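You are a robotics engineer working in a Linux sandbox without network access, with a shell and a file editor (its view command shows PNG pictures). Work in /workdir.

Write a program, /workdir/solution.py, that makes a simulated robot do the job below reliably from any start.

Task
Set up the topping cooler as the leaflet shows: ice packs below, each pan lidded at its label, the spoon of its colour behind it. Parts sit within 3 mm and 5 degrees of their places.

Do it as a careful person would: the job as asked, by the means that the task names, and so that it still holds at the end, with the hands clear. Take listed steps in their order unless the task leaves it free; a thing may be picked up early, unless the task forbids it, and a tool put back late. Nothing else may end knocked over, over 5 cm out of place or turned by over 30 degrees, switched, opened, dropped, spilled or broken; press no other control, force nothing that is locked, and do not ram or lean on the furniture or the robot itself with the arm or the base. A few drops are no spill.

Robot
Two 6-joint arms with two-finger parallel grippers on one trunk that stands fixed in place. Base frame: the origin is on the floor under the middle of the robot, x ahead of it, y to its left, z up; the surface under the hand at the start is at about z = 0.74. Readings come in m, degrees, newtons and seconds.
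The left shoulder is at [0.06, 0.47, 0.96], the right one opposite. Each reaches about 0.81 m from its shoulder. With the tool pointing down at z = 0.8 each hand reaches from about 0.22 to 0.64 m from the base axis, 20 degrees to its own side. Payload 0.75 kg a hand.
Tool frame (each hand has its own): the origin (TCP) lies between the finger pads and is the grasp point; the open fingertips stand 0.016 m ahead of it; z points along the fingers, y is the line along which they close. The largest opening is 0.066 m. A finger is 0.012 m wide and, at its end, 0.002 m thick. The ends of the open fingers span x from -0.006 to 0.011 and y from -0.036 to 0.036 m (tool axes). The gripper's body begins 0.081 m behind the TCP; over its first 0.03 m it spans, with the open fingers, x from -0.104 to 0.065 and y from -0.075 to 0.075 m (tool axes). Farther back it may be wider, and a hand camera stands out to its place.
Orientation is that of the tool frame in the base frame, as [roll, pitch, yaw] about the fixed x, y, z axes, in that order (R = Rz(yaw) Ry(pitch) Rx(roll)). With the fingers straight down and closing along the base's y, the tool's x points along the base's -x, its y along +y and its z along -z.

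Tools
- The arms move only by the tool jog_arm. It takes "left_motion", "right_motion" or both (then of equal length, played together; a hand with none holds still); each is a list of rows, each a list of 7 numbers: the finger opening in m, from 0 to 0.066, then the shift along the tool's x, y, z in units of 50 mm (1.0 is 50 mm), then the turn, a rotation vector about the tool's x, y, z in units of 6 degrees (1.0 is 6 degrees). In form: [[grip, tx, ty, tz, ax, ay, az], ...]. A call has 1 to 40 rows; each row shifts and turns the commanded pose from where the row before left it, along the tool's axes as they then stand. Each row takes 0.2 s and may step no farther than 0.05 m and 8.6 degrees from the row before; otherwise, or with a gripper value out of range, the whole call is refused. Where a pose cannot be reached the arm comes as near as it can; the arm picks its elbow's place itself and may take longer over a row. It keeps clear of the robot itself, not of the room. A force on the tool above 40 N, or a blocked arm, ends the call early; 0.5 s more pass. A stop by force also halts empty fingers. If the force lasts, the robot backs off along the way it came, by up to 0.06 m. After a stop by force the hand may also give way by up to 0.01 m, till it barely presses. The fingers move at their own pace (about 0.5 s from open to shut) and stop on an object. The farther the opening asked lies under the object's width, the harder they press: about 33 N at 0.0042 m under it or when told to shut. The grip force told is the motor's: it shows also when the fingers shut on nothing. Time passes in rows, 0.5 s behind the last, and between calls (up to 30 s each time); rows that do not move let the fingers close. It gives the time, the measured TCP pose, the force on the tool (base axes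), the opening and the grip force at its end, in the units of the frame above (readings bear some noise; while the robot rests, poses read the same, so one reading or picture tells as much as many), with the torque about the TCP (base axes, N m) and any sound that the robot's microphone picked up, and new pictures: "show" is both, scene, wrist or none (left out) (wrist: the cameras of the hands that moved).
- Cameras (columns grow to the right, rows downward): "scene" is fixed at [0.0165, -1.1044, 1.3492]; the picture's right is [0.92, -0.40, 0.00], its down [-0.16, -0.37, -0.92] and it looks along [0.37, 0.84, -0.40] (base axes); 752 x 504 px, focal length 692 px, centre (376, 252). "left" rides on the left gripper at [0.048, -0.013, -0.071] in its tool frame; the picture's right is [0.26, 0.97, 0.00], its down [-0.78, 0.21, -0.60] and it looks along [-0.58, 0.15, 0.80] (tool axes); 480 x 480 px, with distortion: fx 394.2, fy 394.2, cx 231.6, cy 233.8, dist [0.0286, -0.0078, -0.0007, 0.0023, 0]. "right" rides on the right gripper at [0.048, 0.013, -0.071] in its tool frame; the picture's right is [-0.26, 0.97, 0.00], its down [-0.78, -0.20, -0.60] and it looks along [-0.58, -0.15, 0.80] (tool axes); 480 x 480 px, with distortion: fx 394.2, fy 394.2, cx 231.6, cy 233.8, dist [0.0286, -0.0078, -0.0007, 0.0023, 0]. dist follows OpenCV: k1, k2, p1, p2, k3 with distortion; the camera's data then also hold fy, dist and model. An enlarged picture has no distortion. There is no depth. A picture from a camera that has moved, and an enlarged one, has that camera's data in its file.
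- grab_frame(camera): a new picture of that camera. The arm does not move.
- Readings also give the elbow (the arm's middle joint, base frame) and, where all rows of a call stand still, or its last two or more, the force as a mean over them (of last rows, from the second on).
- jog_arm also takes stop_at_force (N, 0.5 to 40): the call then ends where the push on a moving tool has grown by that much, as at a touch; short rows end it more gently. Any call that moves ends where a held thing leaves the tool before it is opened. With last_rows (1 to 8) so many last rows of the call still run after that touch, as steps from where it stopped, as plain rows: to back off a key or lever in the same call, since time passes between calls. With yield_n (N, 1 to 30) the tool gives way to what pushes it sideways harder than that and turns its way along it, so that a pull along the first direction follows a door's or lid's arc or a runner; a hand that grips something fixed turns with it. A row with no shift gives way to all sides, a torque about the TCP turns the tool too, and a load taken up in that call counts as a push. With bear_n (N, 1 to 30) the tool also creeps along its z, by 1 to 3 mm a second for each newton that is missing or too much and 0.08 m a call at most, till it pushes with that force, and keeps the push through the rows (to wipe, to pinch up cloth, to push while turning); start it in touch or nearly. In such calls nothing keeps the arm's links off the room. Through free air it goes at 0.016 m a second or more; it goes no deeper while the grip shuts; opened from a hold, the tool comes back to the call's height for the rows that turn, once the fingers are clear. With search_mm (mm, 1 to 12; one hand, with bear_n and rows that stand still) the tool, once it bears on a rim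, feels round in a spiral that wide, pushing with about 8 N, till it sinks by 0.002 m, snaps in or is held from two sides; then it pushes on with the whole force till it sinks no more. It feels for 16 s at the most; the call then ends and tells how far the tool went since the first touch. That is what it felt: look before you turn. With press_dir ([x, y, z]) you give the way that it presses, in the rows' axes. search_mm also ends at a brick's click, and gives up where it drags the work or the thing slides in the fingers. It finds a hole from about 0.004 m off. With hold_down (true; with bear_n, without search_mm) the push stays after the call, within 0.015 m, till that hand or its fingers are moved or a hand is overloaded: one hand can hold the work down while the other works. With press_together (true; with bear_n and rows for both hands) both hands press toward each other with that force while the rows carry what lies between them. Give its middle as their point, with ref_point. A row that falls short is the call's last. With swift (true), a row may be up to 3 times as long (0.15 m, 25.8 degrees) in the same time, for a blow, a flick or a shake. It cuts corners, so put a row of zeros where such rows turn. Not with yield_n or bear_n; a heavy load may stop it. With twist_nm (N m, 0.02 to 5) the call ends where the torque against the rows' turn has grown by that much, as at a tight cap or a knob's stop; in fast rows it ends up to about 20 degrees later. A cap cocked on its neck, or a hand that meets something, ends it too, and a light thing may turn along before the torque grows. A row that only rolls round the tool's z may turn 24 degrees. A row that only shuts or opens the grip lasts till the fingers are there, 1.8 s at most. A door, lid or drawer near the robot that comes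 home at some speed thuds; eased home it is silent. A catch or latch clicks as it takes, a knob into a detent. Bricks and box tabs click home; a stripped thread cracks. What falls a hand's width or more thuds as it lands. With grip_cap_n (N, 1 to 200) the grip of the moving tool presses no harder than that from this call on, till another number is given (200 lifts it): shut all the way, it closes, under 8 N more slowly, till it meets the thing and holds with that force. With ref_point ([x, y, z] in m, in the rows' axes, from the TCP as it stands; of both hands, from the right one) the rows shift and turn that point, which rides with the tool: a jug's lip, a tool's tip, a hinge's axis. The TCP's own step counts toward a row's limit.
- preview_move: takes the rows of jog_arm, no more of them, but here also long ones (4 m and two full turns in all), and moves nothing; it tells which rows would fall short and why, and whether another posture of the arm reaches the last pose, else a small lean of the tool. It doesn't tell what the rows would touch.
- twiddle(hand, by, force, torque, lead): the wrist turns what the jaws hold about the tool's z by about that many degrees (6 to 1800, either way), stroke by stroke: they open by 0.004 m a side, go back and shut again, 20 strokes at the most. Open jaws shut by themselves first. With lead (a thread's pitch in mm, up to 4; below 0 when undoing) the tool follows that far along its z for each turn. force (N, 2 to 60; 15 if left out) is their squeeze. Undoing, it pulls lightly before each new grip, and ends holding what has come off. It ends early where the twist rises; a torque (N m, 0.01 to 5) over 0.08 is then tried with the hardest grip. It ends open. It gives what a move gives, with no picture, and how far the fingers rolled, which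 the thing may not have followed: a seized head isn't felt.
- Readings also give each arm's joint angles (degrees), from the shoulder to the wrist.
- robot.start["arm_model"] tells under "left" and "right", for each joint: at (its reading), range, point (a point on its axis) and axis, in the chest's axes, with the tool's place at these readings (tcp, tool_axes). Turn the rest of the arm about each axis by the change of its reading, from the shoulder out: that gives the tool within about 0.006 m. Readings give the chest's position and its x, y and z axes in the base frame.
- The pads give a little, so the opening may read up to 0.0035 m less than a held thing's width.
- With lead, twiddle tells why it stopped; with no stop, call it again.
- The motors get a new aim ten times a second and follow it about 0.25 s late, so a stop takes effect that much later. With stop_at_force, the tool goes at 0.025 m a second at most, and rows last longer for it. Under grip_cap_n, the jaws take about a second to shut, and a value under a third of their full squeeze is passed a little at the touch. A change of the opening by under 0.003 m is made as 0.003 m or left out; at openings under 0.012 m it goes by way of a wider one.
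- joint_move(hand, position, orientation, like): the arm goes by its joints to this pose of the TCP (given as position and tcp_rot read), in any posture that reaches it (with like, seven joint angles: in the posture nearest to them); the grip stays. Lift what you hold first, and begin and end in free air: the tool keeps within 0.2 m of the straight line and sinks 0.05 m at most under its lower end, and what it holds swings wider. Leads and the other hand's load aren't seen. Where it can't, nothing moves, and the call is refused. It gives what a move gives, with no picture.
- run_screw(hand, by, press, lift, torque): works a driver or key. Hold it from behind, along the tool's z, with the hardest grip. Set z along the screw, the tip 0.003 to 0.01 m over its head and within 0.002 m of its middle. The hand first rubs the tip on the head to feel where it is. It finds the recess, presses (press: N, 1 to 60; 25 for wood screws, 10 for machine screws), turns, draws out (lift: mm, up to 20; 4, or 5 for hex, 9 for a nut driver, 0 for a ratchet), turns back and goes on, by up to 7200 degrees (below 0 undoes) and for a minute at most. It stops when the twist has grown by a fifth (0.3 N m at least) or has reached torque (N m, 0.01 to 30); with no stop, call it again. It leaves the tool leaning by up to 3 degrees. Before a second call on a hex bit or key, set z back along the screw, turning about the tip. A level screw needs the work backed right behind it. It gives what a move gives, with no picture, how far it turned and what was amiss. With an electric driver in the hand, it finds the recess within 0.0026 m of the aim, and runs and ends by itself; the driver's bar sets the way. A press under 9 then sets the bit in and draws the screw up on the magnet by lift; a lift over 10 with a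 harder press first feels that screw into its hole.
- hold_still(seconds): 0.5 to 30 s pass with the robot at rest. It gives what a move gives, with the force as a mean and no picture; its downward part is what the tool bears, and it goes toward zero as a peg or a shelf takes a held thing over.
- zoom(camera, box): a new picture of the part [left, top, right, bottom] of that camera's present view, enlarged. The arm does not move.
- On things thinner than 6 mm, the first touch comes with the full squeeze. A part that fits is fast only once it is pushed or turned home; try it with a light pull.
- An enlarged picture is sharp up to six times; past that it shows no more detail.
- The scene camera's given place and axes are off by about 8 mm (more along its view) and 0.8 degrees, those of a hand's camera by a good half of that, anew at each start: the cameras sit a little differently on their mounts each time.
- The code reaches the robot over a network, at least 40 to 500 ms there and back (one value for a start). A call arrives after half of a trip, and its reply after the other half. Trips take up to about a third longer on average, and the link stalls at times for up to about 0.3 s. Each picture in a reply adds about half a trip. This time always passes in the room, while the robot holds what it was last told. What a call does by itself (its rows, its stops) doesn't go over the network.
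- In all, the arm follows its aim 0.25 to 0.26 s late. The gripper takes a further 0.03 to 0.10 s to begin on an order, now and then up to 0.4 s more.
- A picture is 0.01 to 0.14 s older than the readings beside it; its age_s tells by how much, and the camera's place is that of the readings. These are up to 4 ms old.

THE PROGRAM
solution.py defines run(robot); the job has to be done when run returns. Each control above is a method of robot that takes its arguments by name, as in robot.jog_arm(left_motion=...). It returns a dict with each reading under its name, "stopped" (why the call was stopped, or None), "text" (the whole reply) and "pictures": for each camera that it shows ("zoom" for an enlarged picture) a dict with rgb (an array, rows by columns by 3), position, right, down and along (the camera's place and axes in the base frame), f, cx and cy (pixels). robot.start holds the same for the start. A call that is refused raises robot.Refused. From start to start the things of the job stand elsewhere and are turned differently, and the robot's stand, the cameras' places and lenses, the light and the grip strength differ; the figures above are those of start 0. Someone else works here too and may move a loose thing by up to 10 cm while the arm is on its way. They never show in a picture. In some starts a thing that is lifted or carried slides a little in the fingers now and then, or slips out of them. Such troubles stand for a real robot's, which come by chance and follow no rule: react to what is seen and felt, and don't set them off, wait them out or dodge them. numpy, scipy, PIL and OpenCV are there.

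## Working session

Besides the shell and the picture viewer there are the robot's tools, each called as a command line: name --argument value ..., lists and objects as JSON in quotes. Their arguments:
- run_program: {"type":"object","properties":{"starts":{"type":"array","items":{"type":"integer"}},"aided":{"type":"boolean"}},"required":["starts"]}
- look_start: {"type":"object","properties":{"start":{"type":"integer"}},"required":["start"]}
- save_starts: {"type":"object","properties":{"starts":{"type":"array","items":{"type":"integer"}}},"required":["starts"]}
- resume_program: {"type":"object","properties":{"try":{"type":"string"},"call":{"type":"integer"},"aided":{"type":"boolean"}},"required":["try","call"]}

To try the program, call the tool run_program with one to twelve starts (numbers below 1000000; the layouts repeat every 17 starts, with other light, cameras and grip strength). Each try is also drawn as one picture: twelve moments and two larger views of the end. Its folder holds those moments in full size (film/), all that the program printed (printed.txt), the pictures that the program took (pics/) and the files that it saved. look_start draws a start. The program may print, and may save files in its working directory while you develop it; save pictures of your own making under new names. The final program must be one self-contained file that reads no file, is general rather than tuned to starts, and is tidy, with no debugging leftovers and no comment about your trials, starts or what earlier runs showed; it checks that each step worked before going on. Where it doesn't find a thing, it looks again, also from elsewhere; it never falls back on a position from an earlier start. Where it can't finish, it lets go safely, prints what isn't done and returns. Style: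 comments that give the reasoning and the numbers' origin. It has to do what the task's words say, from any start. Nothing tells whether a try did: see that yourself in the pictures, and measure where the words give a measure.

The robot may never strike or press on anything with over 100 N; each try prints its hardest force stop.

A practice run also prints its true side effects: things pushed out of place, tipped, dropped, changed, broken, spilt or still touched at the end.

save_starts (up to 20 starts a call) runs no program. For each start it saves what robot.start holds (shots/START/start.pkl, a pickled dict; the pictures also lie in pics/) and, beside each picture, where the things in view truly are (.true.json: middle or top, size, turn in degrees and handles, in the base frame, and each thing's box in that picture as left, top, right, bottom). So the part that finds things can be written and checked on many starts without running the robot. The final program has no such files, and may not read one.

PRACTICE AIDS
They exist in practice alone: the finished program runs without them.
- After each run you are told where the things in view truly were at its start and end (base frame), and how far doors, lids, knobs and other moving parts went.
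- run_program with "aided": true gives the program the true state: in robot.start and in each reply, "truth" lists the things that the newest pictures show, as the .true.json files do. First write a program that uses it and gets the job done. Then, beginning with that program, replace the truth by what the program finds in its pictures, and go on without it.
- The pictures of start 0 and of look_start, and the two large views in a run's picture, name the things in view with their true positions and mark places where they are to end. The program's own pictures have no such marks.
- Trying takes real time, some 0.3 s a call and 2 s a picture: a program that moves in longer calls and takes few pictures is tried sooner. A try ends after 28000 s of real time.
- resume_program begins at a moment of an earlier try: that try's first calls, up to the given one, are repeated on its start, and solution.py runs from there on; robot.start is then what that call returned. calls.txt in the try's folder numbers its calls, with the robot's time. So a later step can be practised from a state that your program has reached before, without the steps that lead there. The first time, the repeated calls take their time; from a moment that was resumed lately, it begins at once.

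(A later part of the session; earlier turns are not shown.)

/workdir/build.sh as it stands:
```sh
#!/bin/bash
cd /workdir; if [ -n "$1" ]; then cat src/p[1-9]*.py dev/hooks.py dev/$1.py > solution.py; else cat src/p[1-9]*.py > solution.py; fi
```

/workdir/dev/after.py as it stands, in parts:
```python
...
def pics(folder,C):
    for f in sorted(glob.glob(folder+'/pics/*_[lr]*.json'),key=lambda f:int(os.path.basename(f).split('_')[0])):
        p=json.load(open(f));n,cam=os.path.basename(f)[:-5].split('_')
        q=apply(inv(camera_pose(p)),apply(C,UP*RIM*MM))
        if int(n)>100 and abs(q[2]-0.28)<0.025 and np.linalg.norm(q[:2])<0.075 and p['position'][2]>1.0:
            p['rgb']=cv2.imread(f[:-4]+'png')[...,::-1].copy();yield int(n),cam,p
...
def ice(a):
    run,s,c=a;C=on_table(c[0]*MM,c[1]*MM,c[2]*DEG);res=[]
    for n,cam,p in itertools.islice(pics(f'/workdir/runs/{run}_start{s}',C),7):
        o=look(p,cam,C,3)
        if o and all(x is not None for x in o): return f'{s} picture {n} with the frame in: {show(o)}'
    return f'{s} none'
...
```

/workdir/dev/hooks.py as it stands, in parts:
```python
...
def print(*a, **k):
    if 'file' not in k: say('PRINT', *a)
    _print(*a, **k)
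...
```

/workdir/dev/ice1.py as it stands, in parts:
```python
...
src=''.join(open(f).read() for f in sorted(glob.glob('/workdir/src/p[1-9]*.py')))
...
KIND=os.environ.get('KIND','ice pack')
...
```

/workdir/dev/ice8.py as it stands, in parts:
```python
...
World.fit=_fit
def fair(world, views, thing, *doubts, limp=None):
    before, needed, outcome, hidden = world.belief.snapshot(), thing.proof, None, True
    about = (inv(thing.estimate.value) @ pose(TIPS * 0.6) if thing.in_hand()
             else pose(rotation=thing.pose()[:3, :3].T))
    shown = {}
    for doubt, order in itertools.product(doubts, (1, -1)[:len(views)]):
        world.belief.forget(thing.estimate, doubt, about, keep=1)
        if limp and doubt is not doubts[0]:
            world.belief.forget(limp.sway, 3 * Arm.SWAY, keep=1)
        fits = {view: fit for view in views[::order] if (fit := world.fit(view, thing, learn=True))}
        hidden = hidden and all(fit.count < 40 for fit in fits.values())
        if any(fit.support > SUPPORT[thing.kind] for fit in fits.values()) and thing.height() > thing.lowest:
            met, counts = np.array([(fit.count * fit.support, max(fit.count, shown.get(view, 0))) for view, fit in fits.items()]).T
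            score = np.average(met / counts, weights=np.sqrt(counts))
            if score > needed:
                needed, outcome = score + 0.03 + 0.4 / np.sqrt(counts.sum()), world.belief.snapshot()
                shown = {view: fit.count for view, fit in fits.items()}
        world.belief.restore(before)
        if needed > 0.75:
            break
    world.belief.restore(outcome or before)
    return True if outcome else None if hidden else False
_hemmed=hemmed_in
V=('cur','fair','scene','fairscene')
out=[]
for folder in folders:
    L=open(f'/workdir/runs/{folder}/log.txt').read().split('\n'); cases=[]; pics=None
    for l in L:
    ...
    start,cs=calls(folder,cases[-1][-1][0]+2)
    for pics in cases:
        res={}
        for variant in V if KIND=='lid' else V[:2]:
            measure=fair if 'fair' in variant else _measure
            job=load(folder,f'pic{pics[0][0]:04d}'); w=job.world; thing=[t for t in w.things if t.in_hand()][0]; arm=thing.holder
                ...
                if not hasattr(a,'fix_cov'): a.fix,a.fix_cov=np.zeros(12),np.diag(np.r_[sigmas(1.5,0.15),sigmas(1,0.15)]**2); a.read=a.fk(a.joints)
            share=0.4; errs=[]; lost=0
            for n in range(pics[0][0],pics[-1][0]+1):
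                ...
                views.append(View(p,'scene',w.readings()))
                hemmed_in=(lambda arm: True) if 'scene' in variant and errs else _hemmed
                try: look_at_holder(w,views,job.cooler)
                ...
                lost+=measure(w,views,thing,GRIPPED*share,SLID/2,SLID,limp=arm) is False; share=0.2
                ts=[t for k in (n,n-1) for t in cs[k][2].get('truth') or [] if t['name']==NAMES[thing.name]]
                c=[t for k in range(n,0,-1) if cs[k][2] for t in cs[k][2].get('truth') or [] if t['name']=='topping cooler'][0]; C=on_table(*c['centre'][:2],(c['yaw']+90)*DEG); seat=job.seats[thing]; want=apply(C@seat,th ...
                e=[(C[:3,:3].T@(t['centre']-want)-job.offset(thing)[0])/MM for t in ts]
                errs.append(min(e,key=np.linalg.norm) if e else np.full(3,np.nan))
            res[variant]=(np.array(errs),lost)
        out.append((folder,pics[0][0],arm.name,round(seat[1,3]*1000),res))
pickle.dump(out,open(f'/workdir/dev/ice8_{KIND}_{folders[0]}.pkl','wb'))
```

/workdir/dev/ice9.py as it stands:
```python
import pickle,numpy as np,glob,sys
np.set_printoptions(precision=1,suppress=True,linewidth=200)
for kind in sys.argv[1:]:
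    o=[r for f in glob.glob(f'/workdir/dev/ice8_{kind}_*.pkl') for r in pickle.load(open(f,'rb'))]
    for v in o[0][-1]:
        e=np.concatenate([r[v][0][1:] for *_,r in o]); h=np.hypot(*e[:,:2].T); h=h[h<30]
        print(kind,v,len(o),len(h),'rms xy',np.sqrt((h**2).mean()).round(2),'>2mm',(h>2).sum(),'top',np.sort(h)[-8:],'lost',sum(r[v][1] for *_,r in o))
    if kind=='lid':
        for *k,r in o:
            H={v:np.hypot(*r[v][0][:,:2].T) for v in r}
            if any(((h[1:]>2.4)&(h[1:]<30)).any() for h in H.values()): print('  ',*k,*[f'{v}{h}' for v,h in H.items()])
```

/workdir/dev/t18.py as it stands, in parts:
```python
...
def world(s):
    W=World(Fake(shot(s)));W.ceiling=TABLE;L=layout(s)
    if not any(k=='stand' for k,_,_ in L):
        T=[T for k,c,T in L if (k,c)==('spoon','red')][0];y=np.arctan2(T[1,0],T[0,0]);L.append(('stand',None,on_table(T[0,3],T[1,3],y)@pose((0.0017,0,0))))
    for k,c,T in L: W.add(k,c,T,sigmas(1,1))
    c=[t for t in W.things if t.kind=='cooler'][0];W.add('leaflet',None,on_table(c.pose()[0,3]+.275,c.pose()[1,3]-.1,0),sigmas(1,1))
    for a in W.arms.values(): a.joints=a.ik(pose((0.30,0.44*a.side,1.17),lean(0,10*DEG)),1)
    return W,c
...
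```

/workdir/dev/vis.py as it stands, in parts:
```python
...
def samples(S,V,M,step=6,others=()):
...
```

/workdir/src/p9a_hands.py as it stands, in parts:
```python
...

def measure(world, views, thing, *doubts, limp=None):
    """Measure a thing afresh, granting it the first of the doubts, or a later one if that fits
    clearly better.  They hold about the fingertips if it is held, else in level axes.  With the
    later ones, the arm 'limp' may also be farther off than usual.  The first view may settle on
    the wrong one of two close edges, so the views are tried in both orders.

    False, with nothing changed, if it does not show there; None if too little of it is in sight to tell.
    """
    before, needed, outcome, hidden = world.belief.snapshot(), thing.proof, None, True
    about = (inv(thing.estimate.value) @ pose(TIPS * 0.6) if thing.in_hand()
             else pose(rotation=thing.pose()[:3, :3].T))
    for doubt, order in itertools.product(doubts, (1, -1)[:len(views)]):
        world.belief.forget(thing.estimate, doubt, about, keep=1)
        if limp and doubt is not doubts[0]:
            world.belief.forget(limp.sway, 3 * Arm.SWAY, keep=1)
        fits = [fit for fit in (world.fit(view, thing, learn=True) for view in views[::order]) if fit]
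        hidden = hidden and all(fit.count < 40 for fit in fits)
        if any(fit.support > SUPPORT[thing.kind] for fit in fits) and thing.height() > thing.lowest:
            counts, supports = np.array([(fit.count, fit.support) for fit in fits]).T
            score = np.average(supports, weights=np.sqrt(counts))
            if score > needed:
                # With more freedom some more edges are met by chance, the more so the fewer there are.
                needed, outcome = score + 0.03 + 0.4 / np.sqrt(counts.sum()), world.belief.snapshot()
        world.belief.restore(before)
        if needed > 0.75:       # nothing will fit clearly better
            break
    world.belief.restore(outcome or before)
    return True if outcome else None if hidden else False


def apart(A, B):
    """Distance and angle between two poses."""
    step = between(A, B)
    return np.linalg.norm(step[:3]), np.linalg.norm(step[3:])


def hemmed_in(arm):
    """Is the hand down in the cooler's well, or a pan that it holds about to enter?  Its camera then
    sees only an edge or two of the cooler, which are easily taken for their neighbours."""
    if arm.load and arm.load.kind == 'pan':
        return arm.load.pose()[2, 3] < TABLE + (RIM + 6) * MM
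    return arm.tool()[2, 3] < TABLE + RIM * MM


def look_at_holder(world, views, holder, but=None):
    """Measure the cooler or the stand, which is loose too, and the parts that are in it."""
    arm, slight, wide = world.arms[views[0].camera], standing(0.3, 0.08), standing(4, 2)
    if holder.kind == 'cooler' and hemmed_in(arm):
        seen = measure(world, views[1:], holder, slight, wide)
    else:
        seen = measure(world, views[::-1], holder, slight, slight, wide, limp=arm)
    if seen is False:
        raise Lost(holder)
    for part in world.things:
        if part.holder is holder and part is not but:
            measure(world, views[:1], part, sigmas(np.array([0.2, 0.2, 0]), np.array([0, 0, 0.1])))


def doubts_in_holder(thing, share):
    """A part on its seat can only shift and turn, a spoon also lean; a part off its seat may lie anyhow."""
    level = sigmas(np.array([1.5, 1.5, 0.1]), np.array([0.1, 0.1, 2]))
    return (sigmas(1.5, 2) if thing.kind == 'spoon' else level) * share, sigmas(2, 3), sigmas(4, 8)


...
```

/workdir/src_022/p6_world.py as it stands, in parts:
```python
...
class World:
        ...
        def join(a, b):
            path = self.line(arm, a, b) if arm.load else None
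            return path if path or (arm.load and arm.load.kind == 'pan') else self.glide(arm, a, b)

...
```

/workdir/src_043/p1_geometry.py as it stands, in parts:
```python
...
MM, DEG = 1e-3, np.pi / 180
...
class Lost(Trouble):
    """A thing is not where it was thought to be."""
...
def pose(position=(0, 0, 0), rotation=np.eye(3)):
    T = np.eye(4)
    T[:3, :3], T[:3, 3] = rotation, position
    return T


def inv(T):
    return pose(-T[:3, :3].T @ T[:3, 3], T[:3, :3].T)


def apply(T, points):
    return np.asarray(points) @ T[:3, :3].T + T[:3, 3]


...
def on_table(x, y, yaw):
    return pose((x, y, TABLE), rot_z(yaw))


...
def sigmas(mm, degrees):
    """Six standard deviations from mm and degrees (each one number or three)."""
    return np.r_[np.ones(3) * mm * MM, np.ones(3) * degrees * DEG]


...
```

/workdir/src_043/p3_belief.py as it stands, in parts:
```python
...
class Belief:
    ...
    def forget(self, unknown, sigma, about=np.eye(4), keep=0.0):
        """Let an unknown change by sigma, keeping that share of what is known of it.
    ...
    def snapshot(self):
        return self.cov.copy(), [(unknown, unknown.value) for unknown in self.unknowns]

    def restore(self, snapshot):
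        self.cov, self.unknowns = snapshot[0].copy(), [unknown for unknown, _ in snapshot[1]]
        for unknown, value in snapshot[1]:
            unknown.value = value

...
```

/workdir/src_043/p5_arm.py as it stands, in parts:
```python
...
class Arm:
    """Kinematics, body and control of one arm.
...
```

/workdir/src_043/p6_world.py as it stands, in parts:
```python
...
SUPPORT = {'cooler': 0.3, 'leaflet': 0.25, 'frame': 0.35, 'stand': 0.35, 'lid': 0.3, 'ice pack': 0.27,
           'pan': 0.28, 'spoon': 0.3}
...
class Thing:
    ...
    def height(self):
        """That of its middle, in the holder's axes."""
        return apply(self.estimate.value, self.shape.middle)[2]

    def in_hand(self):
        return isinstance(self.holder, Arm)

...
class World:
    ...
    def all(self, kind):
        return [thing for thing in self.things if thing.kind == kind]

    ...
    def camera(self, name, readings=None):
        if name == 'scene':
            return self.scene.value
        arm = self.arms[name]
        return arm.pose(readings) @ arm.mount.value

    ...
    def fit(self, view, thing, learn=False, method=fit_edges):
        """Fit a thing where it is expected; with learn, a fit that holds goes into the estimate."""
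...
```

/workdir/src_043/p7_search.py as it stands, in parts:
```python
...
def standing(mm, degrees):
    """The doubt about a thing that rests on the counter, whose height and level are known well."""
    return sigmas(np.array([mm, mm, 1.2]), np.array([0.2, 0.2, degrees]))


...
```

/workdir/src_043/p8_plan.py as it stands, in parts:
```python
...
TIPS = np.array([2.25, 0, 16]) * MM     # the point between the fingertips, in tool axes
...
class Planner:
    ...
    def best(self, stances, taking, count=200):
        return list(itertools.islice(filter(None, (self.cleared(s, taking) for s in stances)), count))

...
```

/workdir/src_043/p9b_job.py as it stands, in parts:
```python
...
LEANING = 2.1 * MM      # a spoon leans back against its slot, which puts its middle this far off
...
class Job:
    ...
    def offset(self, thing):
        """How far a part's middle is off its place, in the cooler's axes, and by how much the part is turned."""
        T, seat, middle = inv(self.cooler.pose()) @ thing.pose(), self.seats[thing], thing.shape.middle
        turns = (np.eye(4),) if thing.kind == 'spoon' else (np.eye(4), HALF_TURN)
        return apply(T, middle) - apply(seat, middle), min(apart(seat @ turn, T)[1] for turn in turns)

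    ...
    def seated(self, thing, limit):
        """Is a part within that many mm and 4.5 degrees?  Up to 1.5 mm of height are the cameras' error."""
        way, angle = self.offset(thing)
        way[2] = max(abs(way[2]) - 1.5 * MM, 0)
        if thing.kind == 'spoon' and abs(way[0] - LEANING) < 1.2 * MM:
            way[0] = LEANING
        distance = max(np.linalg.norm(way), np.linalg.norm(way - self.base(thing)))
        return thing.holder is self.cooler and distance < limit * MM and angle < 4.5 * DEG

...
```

View /workdir/dev/m0.png

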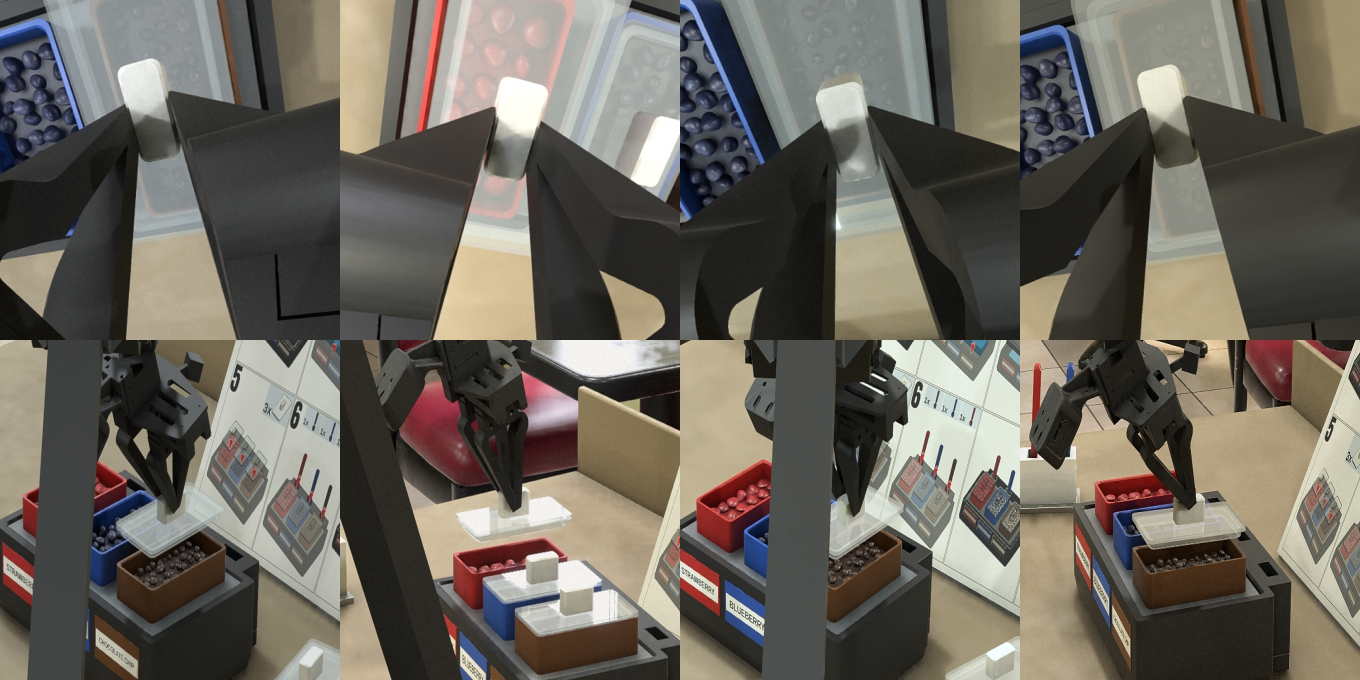

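```bash
cd /workdir && pkill -f "for K in" ; pkill -f ice8.py; sleep 1; pkill -f ice8.py; sleep 1; pkill -f ice8.py; sleep 1; pkill -f ice8.py; sleep 1; pkill -f ice8.py; sleep 1; pkill -f ice8.py;sleep 1; pkill -f ice8.py; sleep 1; pkill -f ice8.py; sleep 1; pgrep -fa ice8; ls dev/ice8_*; python3 dev/ice9.py pan 2>&1 | tail -3; mkdir -p dev/old8 && mv dev/ice8_*.pkl dev/old8/
python3 - <<'E'
s=open('/workdir/dev/ice8.py').read()
a=s.index('def fair('); b=s.index('_hemmed=hemmed_in')
new='''def joint(world, views, thing, *doubts, limp=None, witnesses=()):
    before, needed, outcome, hidden = world.belief.snapshot(), thing.proof, None, True
    about = (inv(thing.estimate.value) @ pose(TIPS * 0.6) if thing.in_hand()
             else pose(rotation=thing.pose()[:3, :3].T))
    sights, shown = [(view, thing) for view in views] + [(views[-1], t) for t in witnesses], {}
    for doubt, order in itertools.product(doubts, (1, -1)[:len(views)]):
        world.belief.forget(thing.estimate, doubt, about, keep=1)
        if limp and doubt is not doubts[0]:
            world.belief.forget(limp.sway, 3 * Arm.SWAY, keep=1)
        fits = {sight: fit for sight in sights[::order] if (fit := world.fit(*sight, learn=True))}
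        own = [fit for sight, fit in fits.items() if sight[1] is thing]
        hidden = hidden and all(fit.count < 40 for fit in own)
        if any(fit.support > SUPPORT[thing.kind] for fit in own) and thing.height() > thing.lowest:
            met, counts = np.array([(fit.count * fit.support, max(fit.count, shown.get(sight, 0))) for sight, fit in fits.items()]).T
            score = np.average(met / counts, weights=np.sqrt(counts))
            if score > needed:
                needed, outcome = score + 0.03 + 0.4 / np.sqrt(counts.sum()), world.belief.snapshot()
                if FAIR: shown = {sight: fit.count for sight, fit in fits.items()}
        world.belief.restore(before)
        if needed > 0.75:
            break
    world.belief.restore(outcome or before)
    return True if outcome else None if hidden else False
_holder=look_at_holder
def holder2(world, views, holder, but=None):
    arm, slight, wide = world.arms[views[0].camera], standing(0.3, 0.08), standing(4, 2)
    parts = [part for part in world.things if part.holder is holder and part is not but]
    if holder.kind == 'cooler' and hemmed_in(arm):
        return _holder(world, views, holder, but)
    nudge = sigmas(np.array([0.2, 0.2, 0]), np.array([0, 0, 0.1]))
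    for part in parts: world.belief.forget(part.estimate, nudge, pose(rotation=part.pose()[:3, :3].T), keep=1)
    parts = [part for part in parts if world.fit(views[0], part)]
    if joint(world, views[::-1], holder, slight, slight, wide, limp=arm, witnesses=parts) is False: raise Lost(holder)
'''
s=s[:a]+new+s[b:]
s=s.replace("V=('cur','fair','scene','fairscene')","V=('cur','joint','jointfair')").replace("V if KIND=='lid' else V[:2]","V")
s=s.replace("measure=fair if 'fair' in variant else _measure","FAIR='fair' in variant; measure=joint if FAIR else _measure; look_at_holder=holder2 if 'joint' in variant else _holder")
open('/workdir/dev/ice8.py','w').write(s)
E
cat > dev/rep.sh <<'E'
#!/bin/bash
A="042_start103 042_start117 042_start118 042_start120 042_start124 042_start125 034_start20 034_start24 044_start133 044_start138"
B="041_start103 041_start117 041_start118 041_start120 034_start27 034_start28 034_start34 034_start35 044_start139 044_start140"
cd /workdir; for K in "$@"; do KIND=$K python3 dev/ice8.py $A > "/tmp/r_${K}_a.txt" 2>&1 & KIND=$K python3 dev/ice8.py $B > "/tmp/r_${K}_b.txt" 2>&1 ; wait; cat "/tmp/r_${K}"_?.txt | tail -5; python3 dev/ice9.py "$K"; done
E
chmod +x dev/rep.sh
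```

```text
dev/ice8_lid_041_start103.pkl
dev/ice8_lid_042_start103.pkl
dev/ice8_pan_041_start103.pkl
dev/ice8_pan_042_start103.pkl
pan cur 72 195 rms xy 1.16 >2mm 12 top [2.6 2.8 3.2 3.6 3.9 4.  4.1 5.2] lost 0
pan fair 72 195 rms xy 1.19 >2mm 13 top [2.8 3.2 3.4 3.6 3.9 4.  4.1 5.2] lost 0
```

```bash
cd /workdir && dev/rep.sh lid
```

```text
lid cur 69 187 rms xy 1.76 >2mm 20 top [4.7 5.1 6.5 6.9 7.1 7.3 7.5 8.1] lost 0
lid joint 69 187 rms xy 1.09 >2mm 8 top [2.2 2.4 2.5 2.6 2.8 3.1 3.6 7.8] lost 0
lid jointfair 69 187 rms xy 1.48 >2mm 10 top [2.5 2.5 2.6 3.1 7.8 7.9 7.9 8.4] lost 0
   042_start118 402 right -79 cur[3.1 2.6 1.1 0.6 0.9] joint[3.1 0.  0.5 0.7 0.9] jointfair[8.  8.4 7.8 7.9 7.9]
   042_start124 760 left 79 cur[1.1 1.5 0.3 1.1 1.2] joint[0.7 1.  2.  2.6 2.4] jointfair[0.7 1.  2.  2.6 2.4]
   042_start124 820 left 79 cur[7.3 5.1 1.2 2.4 2.1] joint[0.6 7.8 1.9 1.9 1.9] jointfair[0.6 1.5 1.8 1.7 1.8]
   034_start24 424 right -79 cur[1.  7.1 8.1 7.5 6.9] joint[1.6 0.2 0.4 0.8 0.6] jointfair[1.6 0.2 0.4 0.8 0.6]
   044_start133 352 right -79 cur[6.6 3.1 3.9 7.3 4.5] joint[6.6 3.6 1.7 0.8 0.7] jointfair[0.3 0.8 1.4 0.7 1.9]
   044_start133 548 left 79 cur[3.  1.7 1.1 1.1] joint[2.8 3.1 1.6 1.5] jointfair[2.8 3.1 1.7 1.7]
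   041_start118 726 right -79 cur[1.4 1.5 1.3 2.8 2.2] joint[1.4 1.5 1.2 2.8 2.2] jointfair[1.4 1.5 1.3 2.5 2.2]
   041_start120 602 right -79 cur[2.7 1.6 1.3 2.7 2. ] joint[0.6 1.  0.9 1.  0.6] jointfair[0.6 1.  0.9 1.  0.6]
   034_start35 430 right -79 cur[4.5 6.5 4.7 0.6 0.6] joint[4.5 0.6 0.4 0.6 0.6] jointfair[4.5 0.6 0.4 0.6 0.6]
   034_start35 494 right -79 cur[1.1 1.9 2.5] joint[1.1 1.9 2.5] jointfair[1.1 1.9 2.5]
```

```bash
cd /workdir && sed -i "s/V=('cur','joint','jointfair')/V=('cur','joint')/" dev/ice8.py && dev/rep.sh pan spoon frame "ice pack"
```

```text
pan cur 72 195 rms xy 1.16 >2mm 12 top [2.6 2.8 3.2 3.6 3.9 4.  4.1 5.2] lost 0
pan joint 72 195 rms xy 0.98 >2mm 8 top [2.1 2.2 2.3 2.6 2.6 2.6 2.6 2.8] lost 0
spoon cur 65 171 rms xy 1.05 >2mm 6 top [1.9 1.9 2.1 2.1 2.1 2.1 3.  3. ] lost 0
spoon joint 65 171 rms xy 1.03 >2mm 5 top [1.8 1.8 1.9 2.1 2.1 2.1 2.1 3. ] lost 0
frame cur 20 53 rms xy 1.18 >2mm 3 top [1.5 1.5 1.7 1.7 1.7 2.2 2.2 5.3] lost 0
frame joint 20 53 rms xy 0.93 >2mm 2 top [1.1 1.2 1.5 1.5 1.5 1.5 2.2 3.4] lost 0
Still running in the background as job /tmp/bash_jobs.1000/cd30eaf6ae6e (pid 17085).
```

```bash
cd /workdir && sleep 60; cat /tmp/bash_jobs.1000/cd30eaf6ae6e/stdout | tail -2; grep -n "proof" src/*.py | head; python3 - <<'E'
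p='src/p9a_hands.py'; s=open(p).read()
a=s.index('def measure('); b=s.index('def apart(')
new='''def agreement(fits):
    """How well some fits meet the pictures' edges, and with how many samples."""
    counts, supports = np.array([(fit.count, fit.support) for fit in fits]).T
    return np.average(supports, weights=np.sqrt(counts)), counts.sum()


def measure(world, views, thing, *doubts, limp=None, witnesses=()):
    """Measure a thing afresh, granting it the first of the doubts, or a later one if that fits
    clearly better.  They hold about the fingertips if it is held, else in level axes.  With the
    later ones, the arm 'limp' may also be farther off than usual.  The first view may settle on
    the wrong one of two close edges, so the views are tried in both orders, and the witnesses,
    which stand in the thing and show in the last view, have a say in which fit is best.

    False, with nothing changed, if it does not show there; None if too little of it is in sight to tell.
    """
    before, needed, outcome, hidden = world.belief.snapshot(), 0, None, True
    about = (inv(thing.estimate.value) @ pose(TIPS * 0.6) if thing.in_hand()
             else pose(rotation=thing.pose()[:3, :3].T))
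    sights = [(view, thing) for view in views] + [(views[-1], witness) for witness in witnesses]
    for doubt, order in itertools.product(doubts, (1, -1)[:len(views)]):
        world.belief.forget(thing.estimate, doubt, about, keep=1)
        if limp and doubt is not doubts[0]:
            world.belief.forget(limp.sway, 3 * Arm.SWAY, keep=1)
        fits = [world.fit(view, seen, learn=True) for view, seen in sights[::order]][::order]
        own = list(filter(None, fits[:len(views)]))
        hidden = hidden and all(fit.count < 40 for fit in own)
        if (any(fit.support > SUPPORT[thing.kind] for fit in own) and agreement(own)[0] > thing.proof
                and thing.height() > thing.lowest):
            score, count = agreement(filter(None, fits))
            if score > needed:
                # With more freedom some more edges are met by chance, the more so the fewer there are.
                needed, outcome = score + 0.03 + 0.4 / np.sqrt(count), world.belief.snapshot()
        world.belief.restore(before)
        if needed > 0.75:       # nothing will fit clearly better
            break
    world.belief.restore(outcome or before)
    return True if outcome else None if hidden else False


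'''
s=s[:a]+new+s[b:]
a=s.index('def look_at_holder('); b=s.index('def doubts_in_holder(')
new='''def look_at_holder(world, views, holder, but=None):
    """Measure the cooler or the stand, which is loose too, and the parts that are in it."""
    arm, slight, wide = world.arms[views[0].camera], standing(0.3, 0.08), standing(4, 2)
    parts = [part for part in world.things if part.holder is holder and part is not but]
    if holder.kind == 'cooler' and hemmed_in(arm):
        seen = measure(world, views[1:], holder, slight, wide)
    else:
        witnesses = [part for part in parts if holder.kind == 'cooler' and world.fit(views[0], part)]
        seen = measure(world, views[::-1], holder, slight, slight, wide, limp=arm, witnesses=witnesses)
    if seen is False:
        raise Lost(holder)
    for part in parts:
        measure(world, views[:1], part, sigmas(np.array([0.2, 0.2, 0]), np.array([0, 0, 0.1])))


'''
s=s[:a]+new+s[b:]; open(p,'w').write(s)
p='src/p9b_job.py'; s=open(p).read()
s=s.replace("""        if thing.kind == 'spoon' and abs(way[0] - LEANING) < 1.2 * MM:
            way[0] = LEANING
""","""        if thing.kind == 'spoon' and abs(way[0] - LEANING) < 2 * MM:
            way[0] = LEANING        # the slot fixes this better than a camera in front can tell it
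""")
open(p,'w').write(s)
E
grep -n "_measure\b" dev/hooks.py; grep -n "^Fit" src/*.py
```

```text
ice pack cur 50 126 rms xy 1.2 >2mm 9 top [2.3 2.5 2.5 2.6 2.7 2.7 2.8 3.2] lost 0
ice pack joint 50 126 rms xy 1.2 >2mm 9 top [2.3 2.5 2.5 2.6 2.7 2.7 2.8 3.2] lost 0
src/p6_world.py:18:        self.taken_from, self.proof = NOWHERE, PROOF.get(kind)
src/p9a_hands.py:18:    before, needed, outcome, hidden = world.belief.snapshot(), thing.proof, None, True
src/p9a_hands.py:256:            thing.proof *= 0.98     # it may be the light that is poor
src/p9b_job.py:169:        thing.proof *= 0.96     # it may be the light that is poor
44:_measure = measure
46:    old = thing.estimate.value; _fits.clear(); r = _measure(world, views, thing, *doubts, **k)
src/p4_vision.py:4:Fit = namedtuple('Fit', 'pose information support count')
```

```bash
cd /workdir && sed -i "s/V=('cur','joint')/V=('cur',)/" dev/ice8.py && dev/rep.sh lid pan spoon frame
```

```text
lid cur 69 187 rms xy 1.53 >2mm 14 top [3.5 4.5 6.  6.2 6.5 6.9 6.9 7.8] lost 0
   042_start124 760 left 79 cur[0.6 1.  2.  2.6 2.5]
   042_start124 820 left 79 cur[0.6 7.8 6.9 6.5 6.2]
   044_start133 352 right -79 cur[6.6 3.5 6.  6.9 4.5]
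   041_start118 726 right -79 cur[1.4 1.5 1.3 2.8 2.3]
   034_start35 494 right -79 cur[1.1 1.9 2.4]
pan cur 72 195 rms xy 1.06 >2mm 10 top [2.2 2.3 2.4 2.6 2.9 3.1 4.4 4.7] lost 0
spoon cur 65 171 rms xy 1.05 >2mm 6 top [1.9 1.9 2.  2.1 2.1 2.1 2.1 3. ] lost 0
frame cur 20 53 rms xy 0.89 >2mm 2 top [1.1 1.1 1.4 1.5 1.5 1.5 2.2 2.8] lost 0
```

```bash
cd /workdir && grep -n "^PROOF\|^SUPPORT" -A1 src/*.py && python3 - <<'E'
s=open('/workdir/dev/ice8.py').read()
s=s.replace("    for pics in cases:\n","    for pics in cases:\n        if (folder,pics[0][0]) not in (('042_start124',820),('044_start133',352),('042_start118',402)): continue\n        print(folder,pics[0][0])\n")
s=s.replace("pickle.dump(","(lambda *a:0)(").replace(",open(f'/workdir/dev/ice8_{KIND}_{folders[0]}.pkl','wb')","")
s=s.replace("out=[]\nfor folder","""import inspect as I
code=src[src.index('def measure('):src.index('def apart(')].replace("        world.belief.restore(before)\\n        if needed","        if limp and thing.kind=='cooler': print('     ',' '.join(f'{v.camera[0]}-{t.kind[:3]}{f.count}:{f.support:.2f}' for (v,t),f in zip(sights,fits) if f),'=',round(agreement(filter(None,fits))[0],2),(job.offset(limp.load)[0]-TRUE)/MM)\\n        world.belief.restore(before)\\n        if needed")
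exec(code); _measure=measure
out=[]
for folder""")
s=s.replace("                hemmed_in=(","""                ts=[t for k in (n,n-1) for t in cs[k][2].get('truth') or [] if t['name']==NAMES[thing.name]]
                c=[t for k in range(n,0,-1) if cs[k][2] for t in cs[k][2].get('truth') or [] if t['name']=='topping cooler'][0]; C=on_table(*c['centre'][:2],(c['yaw']+90)*DEG); want=apply(C@job.seats[thing],thing.shape.middle)
                TRUE=min([C[:3,:3].T@(t['centre']-want) for t in ts],key=np.linalg.norm); print('   look',n,(job.offset(thing)[0]-TRUE)/MM)
                if len(errs)>1: break
                hemmed_in=(""")
open('/workdir/dev/ice10.py','w').write(s)
E
KIND=lid python3 dev/ice10.py 042_start124 044_start133 042_start118
```

```text
src/p6_world.py:4:SUPPORT = {'cooler': 0.3, 'leaflet': 0.25, 'frame': 0.35, 'stand': 0.35, 'lid': 0.3, 'ice pack': 0.27,
src/p6_world.py-5-           'pan': 0.28, 'spoon': 0.3}
--
src/p6_world.py:7:PROOF = {'cooler': 0.25, 'frame': 0.38, 'stand': 0.45, 'lid': 0.48, 'ice pack': 0.3, 'pan': 0.45, 'spoon': 0.38}
src/p6_world.py-8-NOWHERE = np.eye(4)     # a thing that is not found is kept on the floor under the robot, out of the way
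042_start124 820
   look 821 [-0.3  6.5 -2.7]
      s-coo72:0.69 l-coo52:0.46 l-fra25:0.86 l-lid51:0.35 = 0.57 [ 0.5  7.9 -3.5]
      s-coo72:0.68 l-coo52:0.46 l-fra25:0.86 l-lid51:0.35 = 0.57 [ 0.6  7.9 -3.6]
      s-coo72:0.69 l-coo52:0.46 l-fra25:0.86 l-lid51:0.35 = 0.57 [ 0.5  7.9 -3.5]
      s-coo72:0.68 l-coo52:0.46 l-fra25:0.86 l-lid51:0.35 = 0.57 [ 0.6  7.9 -3.6]
      s-coo72:0.69 l-coo52:0.46 l-fra25:0.86 l-lid51:0.35 = 0.57 [ 0.7  7.8 -3.7]
      s-coo73:0.69 l-coo54:0.44 l-fra27:0.94 l-lid51:0.89 = 0.72 [ 0.2  0.  -0.7]
   look 827 [0.1 1.3 1.1]
      s-coo72:0.69 l-coo56:0.49 l-fra28:0.91 l-pan26:0.09 l-lid53:0.12 = 0.47 [-1.4 -2.2  2. ]
      s-coo91:0.70 l-coo55:0.01 l-fra27:0.02 l-pan25:0.91 l-lid49:0.77 = 0.49 [0.3 1.9 1.7]
      s-coo72:0.69 l-coo56:0.49 l-fra28:0.91 l-pan26:0.09 l-lid53:0.12 = 0.47 [-1.4 -2.2  2. ]
      s-coo91:0.70 l-coo55:0.01 l-fra27:0.02 l-pan25:0.91 l-lid49:0.77 = 0.49 [0.3 1.9 1.7]
      s-coo72:0.69 l-coo27:0.91 l-fra26:0.86 l-lid32:0.45 = 0.72 [5.4 5.7 9.4]
   look 839 [5.1 5.9 7.7]
044_start133 352
   look 353 [-0.   0.3  0.4]
      s-coo203:0.60 r-coo27:0.83 r-pan60:0.72 = 0.68 [ 0.2  0.2 -0.4]
      s-coo202:0.59 r-coo27:0.83 r-pan59:0.80 = 0.7 [ 0.3  0.2 -0.4]
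      s-coo203:0.60 r-coo27:0.83 r-pan60:0.72 = 0.68 [ 0.2  0.2 -0.4]
      s-coo202:0.59 r-coo27:0.83 r-pan59:0.80 = 0.7 [ 0.3  0.2 -0.4]
      s-coo202:0.60 r-coo27:0.83 r-pan59:0.76 = 0.69 [ 0.1  0.1 -0.6]
      s-coo201:0.60 r-coo27:0.83 r-pan60:0.81 = 0.7 [ 0.1  0.1 -0.6]
   look 359 [-3.1  5.2 -1.1]
      s-coo208:0.58 r-coo28:0.01 r-pan81:0.58 = 0.48 [-5.7  1.3 -0.3]
      s-coo208:0.58 r-coo27:0.83 r-pan79:0.71 = 0.67 [-5.   1.3 -0.3]
      s-coo208:0.58 r-coo28:0.01 r-pan81:0.58 = 0.48 [-5.7  1.3 -0.3]
      s-coo208:0.58 r-coo27:0.83 r-pan79:0.71 = 0.67 [-5.   1.3 -0.3]
      s-coo208:0.60 r-coo28:0.15 r-pan80:0.71 = 0.55 [-4.   1.9 -3.1]
      s-coo207:0.61 r-coo26:0.83 r-pan79:0.71 = 0.68 [-3.6  0.8 -1. ]
   look 382 [-2.1 -1.4 -0.8]
042_start118 402
   look 403 [-5.4 -6.2  2.6]
      s-coo130:0.58 r-coo37:0.44 = 0.53 [-5.4 -6.3  2.6]
      s-coo130:0.58 r-coo37:0.44 = 0.53 [-5.4 -6.3  2.6]
      s-coo130:0.58 r-coo37:0.44 = 0.53 [-5.4 -6.3  2.6]
      s-coo130:0.58 r-coo37:0.44 = 0.53 [-5.4 -6.3  2.6]
      s-coo131:0.58 r-coo35:0.62 = 0.59 [-3.5  0.5  1.8]
      s-coo129:0.57 r-coo36:0.62 = 0.58 [-3.4  0.5  1.8]
   look 408 [-2.5  0.8 -1.3]
      s-coo142:0.51 r-coo36:0.61 r-fra18:0.90 r-pan46:0.85 = 0.67 [-1.   1.  -1.6]
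      s-coo143:0.51 r-coo38:0.54 r-fra21:0.90 r-pan46:0.92 = 0.67 [-0.6  1.  -1.6]
      s-coo142:0.51 r-coo36:0.61 r-fra18:0.90 r-pan46:0.85 = 0.67 [-1.   1.  -1.6]
      s-coo143:0.51 r-coo38:0.54 r-fra21:0.90 r-pan46:0.92 = 0.67 [-0.6  1.  -1.6]
      s-coo142:0.51 r-coo18:0.76 r-fra18:0.90 r-pan45:0.90 = 0.71 [ 0.1  0.7 -1.8]
      s-coo143:0.51 r-coo38:0.55 r-fra20:0.90 r-pan45:0.90 = 0.67 [ 0.2  0.8 -1.9]
   look 416 [-0.2  0.2 -1.1]
```

```bash
cd /workdir && python3 - <<'E'
s=open('/workdir/dev/ice8.py').read()
a=s.index('def joint('); b=s.index('_hemmed=hemmed_in')
new='''def flex(world, views, thing, *doubts, limp=None, witnesses=()):
    if 'W' not in OPT: witnesses=()
    if 'A' in OPT and thing.kind=='lid': limp=None
    before, needed, outcome, hidden = world.belief.snapshot(), 0, None, True
    about = (inv(thing.estimate.value) @ pose(TIPS * 0.6) if thing.in_hand()
             else pose(rotation=thing.pose()[:3, :3].T))
    sights = [(view, thing) for view in views] + [(views[-1], witness) for witness in witnesses]
    shown=np.zeros(len(sights))
    for doubt, order in itertools.product(doubts, (1, -1)[:len(views)]):
        world.belief.forget(thing.estimate, doubt, about, keep=1)
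        if limp and doubt is not doubts[0]:
            world.belief.forget(limp.sway, 3 * Arm.SWAY, keep=1)
        fits = [world.fit(view, seen, learn=True) for view, seen in sights[::order]][::order]
        own = list(filter(None, fits[:len(views)]))
        hidden = hidden and all(fit.count < 40 for fit in own)
        if (any(fit.support > SUPPORT[thing.kind] for fit in own) and agreement(own)[0] > thing.proof
                and thing.height() > thing.lowest):
            counts,met=np.array([(f.count,f.count*f.support) if f else (0,0) for f in fits]).T
            n=np.maximum(counts,shown*(0.8 if 'F' in OPT else 0)); k=n>0
            if 'B' in OPT and (n>=25).any(): k=n>=25
            score,count=np.average(met[k]/n[k],weights=np.sqrt(n[k])),n[k].sum()
            if score > needed:
                needed, outcome, shown = score + 0.03 + 0.4 / np.sqrt(count), world.belief.snapshot(), counts
        world.belief.restore(before)
        if needed > 0.75:
            break
    world.belief.restore(outcome or before)
    return True if outcome else None if hidden else False
'''
s=s[:a]+new+s[b:]
s=s.replace("V=('cur',)","V=os.environ['V'].split()")
s=s.replace("FAIR='fair' in variant; measure=joint if FAIR else _measure; look_at_holder=holder2 if 'joint' in variant else _holder","OPT=variant; measure=flex")
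s=s.replace("    for pics in cases:\n","    for pics,draw in itertools.product(cases,range(int(os.environ.get('DRAWS',1)))):\n")
s=s.replace("            share=0.4; errs=[]","            arm.sway.value=arm.sway.value+(draw>0)*np.random.default_rng(pics[0][0]*7+draw).normal(size=6)*Arm.SWAY\n            share=0.4; errs=[]")
open('/workdir/dev/ice8.py','w').write(s)
s=open('/workdir/dev/ice9.py').read()
s=s[:s.index("    if kind=='lid'")].replace("'lost',","'last>3',sum(3<np.hypot(*r[v][0][-1,:2])<30 for *_,r in o),'>3mm',(h>3).sum(),'lost',")
open('/workdir/dev/ice9.py','w').write(s)
E
V="- W WA WB WAF WBF" DRAWS=3 dev/rep.sh lid
```

```text
Still running in the background as job /tmp/bash_jobs.1000/f2254e00d26e (pid 17362).
```

```bash
cd /workdir; cat /tmp/bash_jobs.1000/f2254e00d26e/stdout /tmp/bash_jobs.1000/f2254e00d26e/stderr; cat /tmp/bash_jobs.1000/f2254e00d26e/rc 2>/dev/null; ps -eo pid,etime,time,cmd | grep "ice8" | grep -v grep | cut -c1-100; ls -la dev/ice8_lid*; cmp solution.py dev/final_043.py && echo "solution.py = tested build 043"
```

```text
-rw-r--r-- 1 agent agent 5851 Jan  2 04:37 dev/ice8_lid_041_start103.pkl
-rw-r--r-- 1 agent agent 4947 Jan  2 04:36 dev/ice8_lid_042_start103.pkl
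solution.py = tested build 043
```

```bash
cd /workdir && python3 - <<'E'
p='src/p9a_hands.py'; s=open(p).read()
a=s.index('def agreement('); b=s.index('def measure(')
s=s[:a]+'''def agreement(fits):
    """How well some fits meet the pictures' edges, and with how many samples.  Under 25 samples are
    three or four edges, which fit somewhere by chance, so such a fit counts only if there is no larger."""
    counts, supports = np.array([(fit.count, fit.support) for fit in [f for f in fits if f.count >= 25] or fits]).T
    return np.average(supports, weights=np.sqrt(counts)), counts.sum()


'''+s[b:]
s=s.replace("agreement(filter(None, fits))","agreement(list(filter(None, fits)))")
open(p,'w').write(s)
s=open('dev/ice8.py').read()
s=s.replace("OPT=variant; measure=flex","OPT=variant; measure=_measure if variant=='src' else flex")
s=s.replace("and agreement(own)[0] > thing.proof","and np.average([f.support for f in own],weights=np.sqrt([f.count for f in own])) > thing.proof")
open('dev/ice8.py','w').write(s)
E
sed -n 10,50p src/p9a_hands.py; (V="- src" DRAWS=2 dev/rep.sh spoon pan frame "ice pack"; V="src" DRAWS=3 dev/rep.sh lid) > /tmp/rep_all.txt 2>&1; cat /tmp/rep_all.txt
```

```text
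def agreement(fits):
    """How well some fits meet the pictures' edges, and with how many samples.  Under 25 samples are
    three or four edges, which fit somewhere by chance, so such a fit counts only if there is no larger."""
    counts, supports = np.array([(fit.count, fit.support) for fit in [f for f in fits if f.count >= 25] or fits]).T
    return np.average(supports, weights=np.sqrt(counts)), counts.sum()


def measure(world, views, thing, *doubts, limp=None, witnesses=()):
    """Measure a thing afresh, granting it the first of the doubts, or a later one if that fits
    clearly better.  They hold about the fingertips if it is held, else in level axes.  With the
    later ones, the arm 'limp' may also be farther off than usual.  The first view may settle on
    the wrong one of two close edges, so the views are tried in both orders, and the witnesses,
    which stand in the thing and show in the last view, have a say in which fit is best.

    False, with nothing changed, if it does not show there; None if too little of it is in sight to tell.
    """
    before, needed, outcome, hidden = world.belief.snapshot(), 0, None, True
    about = (inv(thing.estimate.value) @ pose(TIPS * 0.6) if thing.in_hand()
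             else pose(rotation=thing.pose()[:3, :3].T))
    sights = [(view, thing) for view in views] + [(views[-1], witness) for witness in witnesses]
    for doubt, order in itertools.product(doubts, (1, -1)[:len(views)]):
        world.belief.forget(thing.estimate, doubt, about, keep=1)
        if limp and doubt is not doubts[0]:
            world.belief.forget(limp.sway, 3 * Arm.SWAY, keep=1)
        fits = [world.fit(view, seen, learn=True) for view, seen in sights[::order]][::order]
        own = list(filter(None, fits[:len(views)]))
        hidden = hidden and all(fit.count < 40 for fit in own)
        if (any(fit.support > SUPPORT[thing.kind] for fit in own) and agreement(own)[0] > thing.proof
                and thing.height() > thing.lowest):
            score, count = agreement(list(filter(None, fits)))
            if score > needed:
                # With more freedom some more edges are met by chance, the more so the fewer there are.
                needed, outcome = score + 0.03 + 0.4 / np.sqrt(count), world.belief.snapshot()
        world.belief.restore(before)
        if needed > 0.75:       # nothing will fit clearly better
            break
    world.belief.restore(outcome or before)
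    return True if outcome else None if hidden else False


def apart(A, B):
Still running in the background as job /tmp/bash_jobs.1000/33a7a1cd4948 (pid 18467).
```

```bash
cd /workdir && kill -- -$(cat /tmp/bash_jobs.1000/33a7a1cd4948/pid); sleep 2; pgrep -fa ice8 | cut -c1-60; cat /tmp/rep_all.txt; python3 - <<'E'
p='src/p9a_hands.py'; s=open(p).read()
a=s.index('def agreement('); b=s.index('def measure(')
s=s[:a]+'''def agreement(fits):
    """How well some fits meet the pictures' edges, and with how many samples."""
    counts, supports = np.array([(fit.count, fit.support) for fit in fits]).T
    return np.average(supports, weights=np.sqrt(counts)), counts.sum()


'''+s[b:]
s=s.replace("""            score, count = agreement(list(filter(None, fits)))
""","""            # Under 25 samples are three or four edges, which fit somewhere by chance.
            score, count = agreement([fit for fit in fits if fit and fit.count >= 25] or own)
""")
open(p,'w').write(s)
E
(V="- src" DRAWS=2 dev/rep.sh spoon pan frame "ice pack"; V="src" DRAWS=3 dev/rep.sh lid) > /tmp/rep_all.txt 2>&1; cat /tmp/rep_all.txt
```

```text
spoon - 130 342 rms xy 1.09 >2mm 17 top [2.2 2.2 2.3 2.4 2.5 3.  3.  3.3] last>3 0 >3mm 2 lost 0
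spoon src 130 342 rms xy 1.1 >2mm 17 top [2.2 2.2 2.3 2.4 2.6 3.  3.  3.3] last>3 0 >3mm 2 lost 0
pan - 144 390 rms xy 1.27 >2mm 32 top [3.9 4.  4.1 4.1 4.8 5.2 6.  6.3] last>3 5 >3mm 14 lost 0
pan src 144 390 rms xy 1.09 >2mm 21 top [2.9 3.  3.  3.1 3.6 4.4 4.7 5.6] last>3 2 >3mm 5 lost 0
frame - 40 106 rms xy 1.1 >2mm 6 top [1.8 1.9 2.1 2.2 2.2 2.2 2.3 5.3] last>3 0 >3mm 1 lost 0
frame src 40 106 rms xy 0.87 >2mm 4 top [1.6 1.7 1.7 1.9 2.1 2.1 2.2 2.8] last>3 0 >3mm 0 lost 0
Still running in the background as job /tmp/bash_jobs.1000/6daac9f9463d (pid 18723).
```

```bash
cd /workdir && cat > dev/after43.py <<'E'
from after import *
CO={126:(560.3,-27.2,14.3),127:(525.5,52.7,.4),128:(523.2,24.5,-11.2),129:(544,-30,0),130:(529.1,31.4,-.2),131:(544,120,0),132:(528.6,85.2,-20.7),133:(544,-30,0),134:(544,120,0),135:(544,-30,0),136:(528.2,84.5,-20.5),137:(525,-32.4,-.2)}
for s,c in CO.items(): print(ice(('043',s,c)),flush=True)
E
cd dev && python3 after43.py 2>&1 | tail -14; cat /tmp/rep_all.txt
```

```text
126 picture 292 with the frame in: (0.3,-0.4;0.7) (-0.6,-1.7;0.3) (-0.2,1.1;0.1)
127 picture 244 with the frame in: (0.1,-0.3;0.2) (0.7,-0.5;0.1) (-0.8,1.0;0.2)
128 none
129 picture 218 with the frame in: (-0.3,0.8;0.3) (-0.7,-1.2;0.4) (-0.1,-0.8;0.3)
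130 none
131 none
132 none
133 picture 244 with the frame in: (1.0,-0.3;0.5) (0.2,-0.5;0.3) (-0.4,0.3;0.3)
134 picture 185 with the frame in: (-1.2,-0.8;0.5) (-1.0,-0.5;0.1) (-0.3,0.2;0.1)
135 picture 204 with the frame in: (-1.5,-0.5;0.2) (-0.5,-1.4;0.5) (-1.3,-1.0;0.1)
136 none
137 picture 331 with the frame in: (-0.3,0.5;1.3) (-0.6,0.3;0.5) (-1.0,-1.1;0.0)
spoon - 130 342 rms xy 1.09 >2mm 17 top [2.2 2.2 2.3 2.4 2.5 3.  3.  3.3] last>3 0 >3mm 2 lost 0
spoon src 130 342 rms xy 1.1 >2mm 17 top [2.2 2.2 2.3 2.4 2.6 3.  3.  3.3] last>3 0 >3mm 2 lost 0
```

```bash
cd /workdir && for i in $(seq 57); do [ -f /tmp/bash_jobs.1000/6daac9f9463d/rc ] && break; sleep 10; done; cat /tmp/rep_all.txt
```

```text
spoon - 130 342 rms xy 1.09 >2mm 17 top [2.2 2.2 2.3 2.4 2.5 3.  3.  3.3] last>3 0 >3mm 2 lost 0
spoon src 130 342 rms xy 1.1 >2mm 17 top [2.2 2.2 2.3 2.4 2.6 3.  3.  3.3] last>3 0 >3mm 2 lost 0
pan - 144 390 rms xy 1.27 >2mm 32 top [3.9 4.  4.1 4.1 4.8 5.2 6.  6.3] last>3 5 >3mm 14 lost 0
pan src 144 390 rms xy 1.09 >2mm 21 top [2.9 3.  3.  3.1 3.6 4.4 4.7 5.6] last>3 2 >3mm 5 lost 0
frame - 40 106 rms xy 1.1 >2mm 6 top [1.8 1.9 2.1 2.2 2.2 2.2 2.3 5.3] last>3 0 >3mm 1 lost 0
frame src 40 106 rms xy 0.87 >2mm 4 top [1.6 1.7 1.7 1.9 2.1 2.1 2.2 2.8] last>3 0 >3mm 0 lost 0
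ice pack - 100 252 rms xy 1.21 >2mm 18 top [2.6 2.7 2.7 2.7 2.8 2.8 3.2 3.3] last>3 0 >3mm 2 lost 0
ice pack src 100 252 rms xy 1.2 >2mm 19 top [2.6 2.7 2.7 2.7 2.9 2.9 3.2 3.3] last>3 0 >3mm 2 lost 0
```

```bash
cd /workdir && for i in $(seq 50); do [ -f /tmp/bash_jobs.1000/6daac9f9463d/rc ] && break; sleep 10; done; tail -1 /tmp/rep_all.txt; ./build.sh && rm -rf src_045 && cp -r src src_045 && cp solution.py dev/final_045.py && python3 -c "exec(open('solution.py').read()); print('ok')"; python3 -m pyflakes solution.py; awk 'length>125' solution.py | wc -l; grep -nE "open\(|pickle|truth|imwrite|debug|TODO|trial|earlier run|seed" solution.py; grep -nE "^(import|from) " solution.py; grep -n "print(" solution.py; diff <(cat dev/final_043.py) solution.py | grep -c '^[<>]'
```

```text
lid src 207 561 rms xy 1.05 >2mm 21 top [2.7 2.7 2.8 2.8 2.8 3.2 6.6 9.4] last>3 1 >3mm 3 lost 0
ok
0
593:            trial = crowd + rng.standard_normal(crowd.shape) @ stride.T * rng.uniform(0.1, 0.9, (len(crowd), 1))
594:            trial_scores = score(trial)
595:            crowd = np.where((trial_scores > scores)[:, None], trial, crowd)
596:            scores = np.maximum(scores, trial_scores)
1511:            trial = judge.score(moved, turned)
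1512:            better = trial > scores
1513:            places[better], turns[better], scores[better] = moved[better], turned[better], trial[better]
11:import copy
12:import itertools
13:from collections import namedtuple
15:import cv2
16:import numpy as np
17:from scipy.linalg import block_diag
18:from scipy.spatial import ConvexHull, cKDTree
19:from scipy.spatial.transform import Rotation
2404:            print(f'{trouble}; trying again')
2430:                    print(trouble)
2619:        print(f'Giving up: {trouble}')
2622:        print('Not done: nothing has been put into the cooler')
2624:        print('Not done, as they are not in their places:', ', '.join(thing.name for thing in job.unfinished()))
41
python3.13: No module named pyflakes
```

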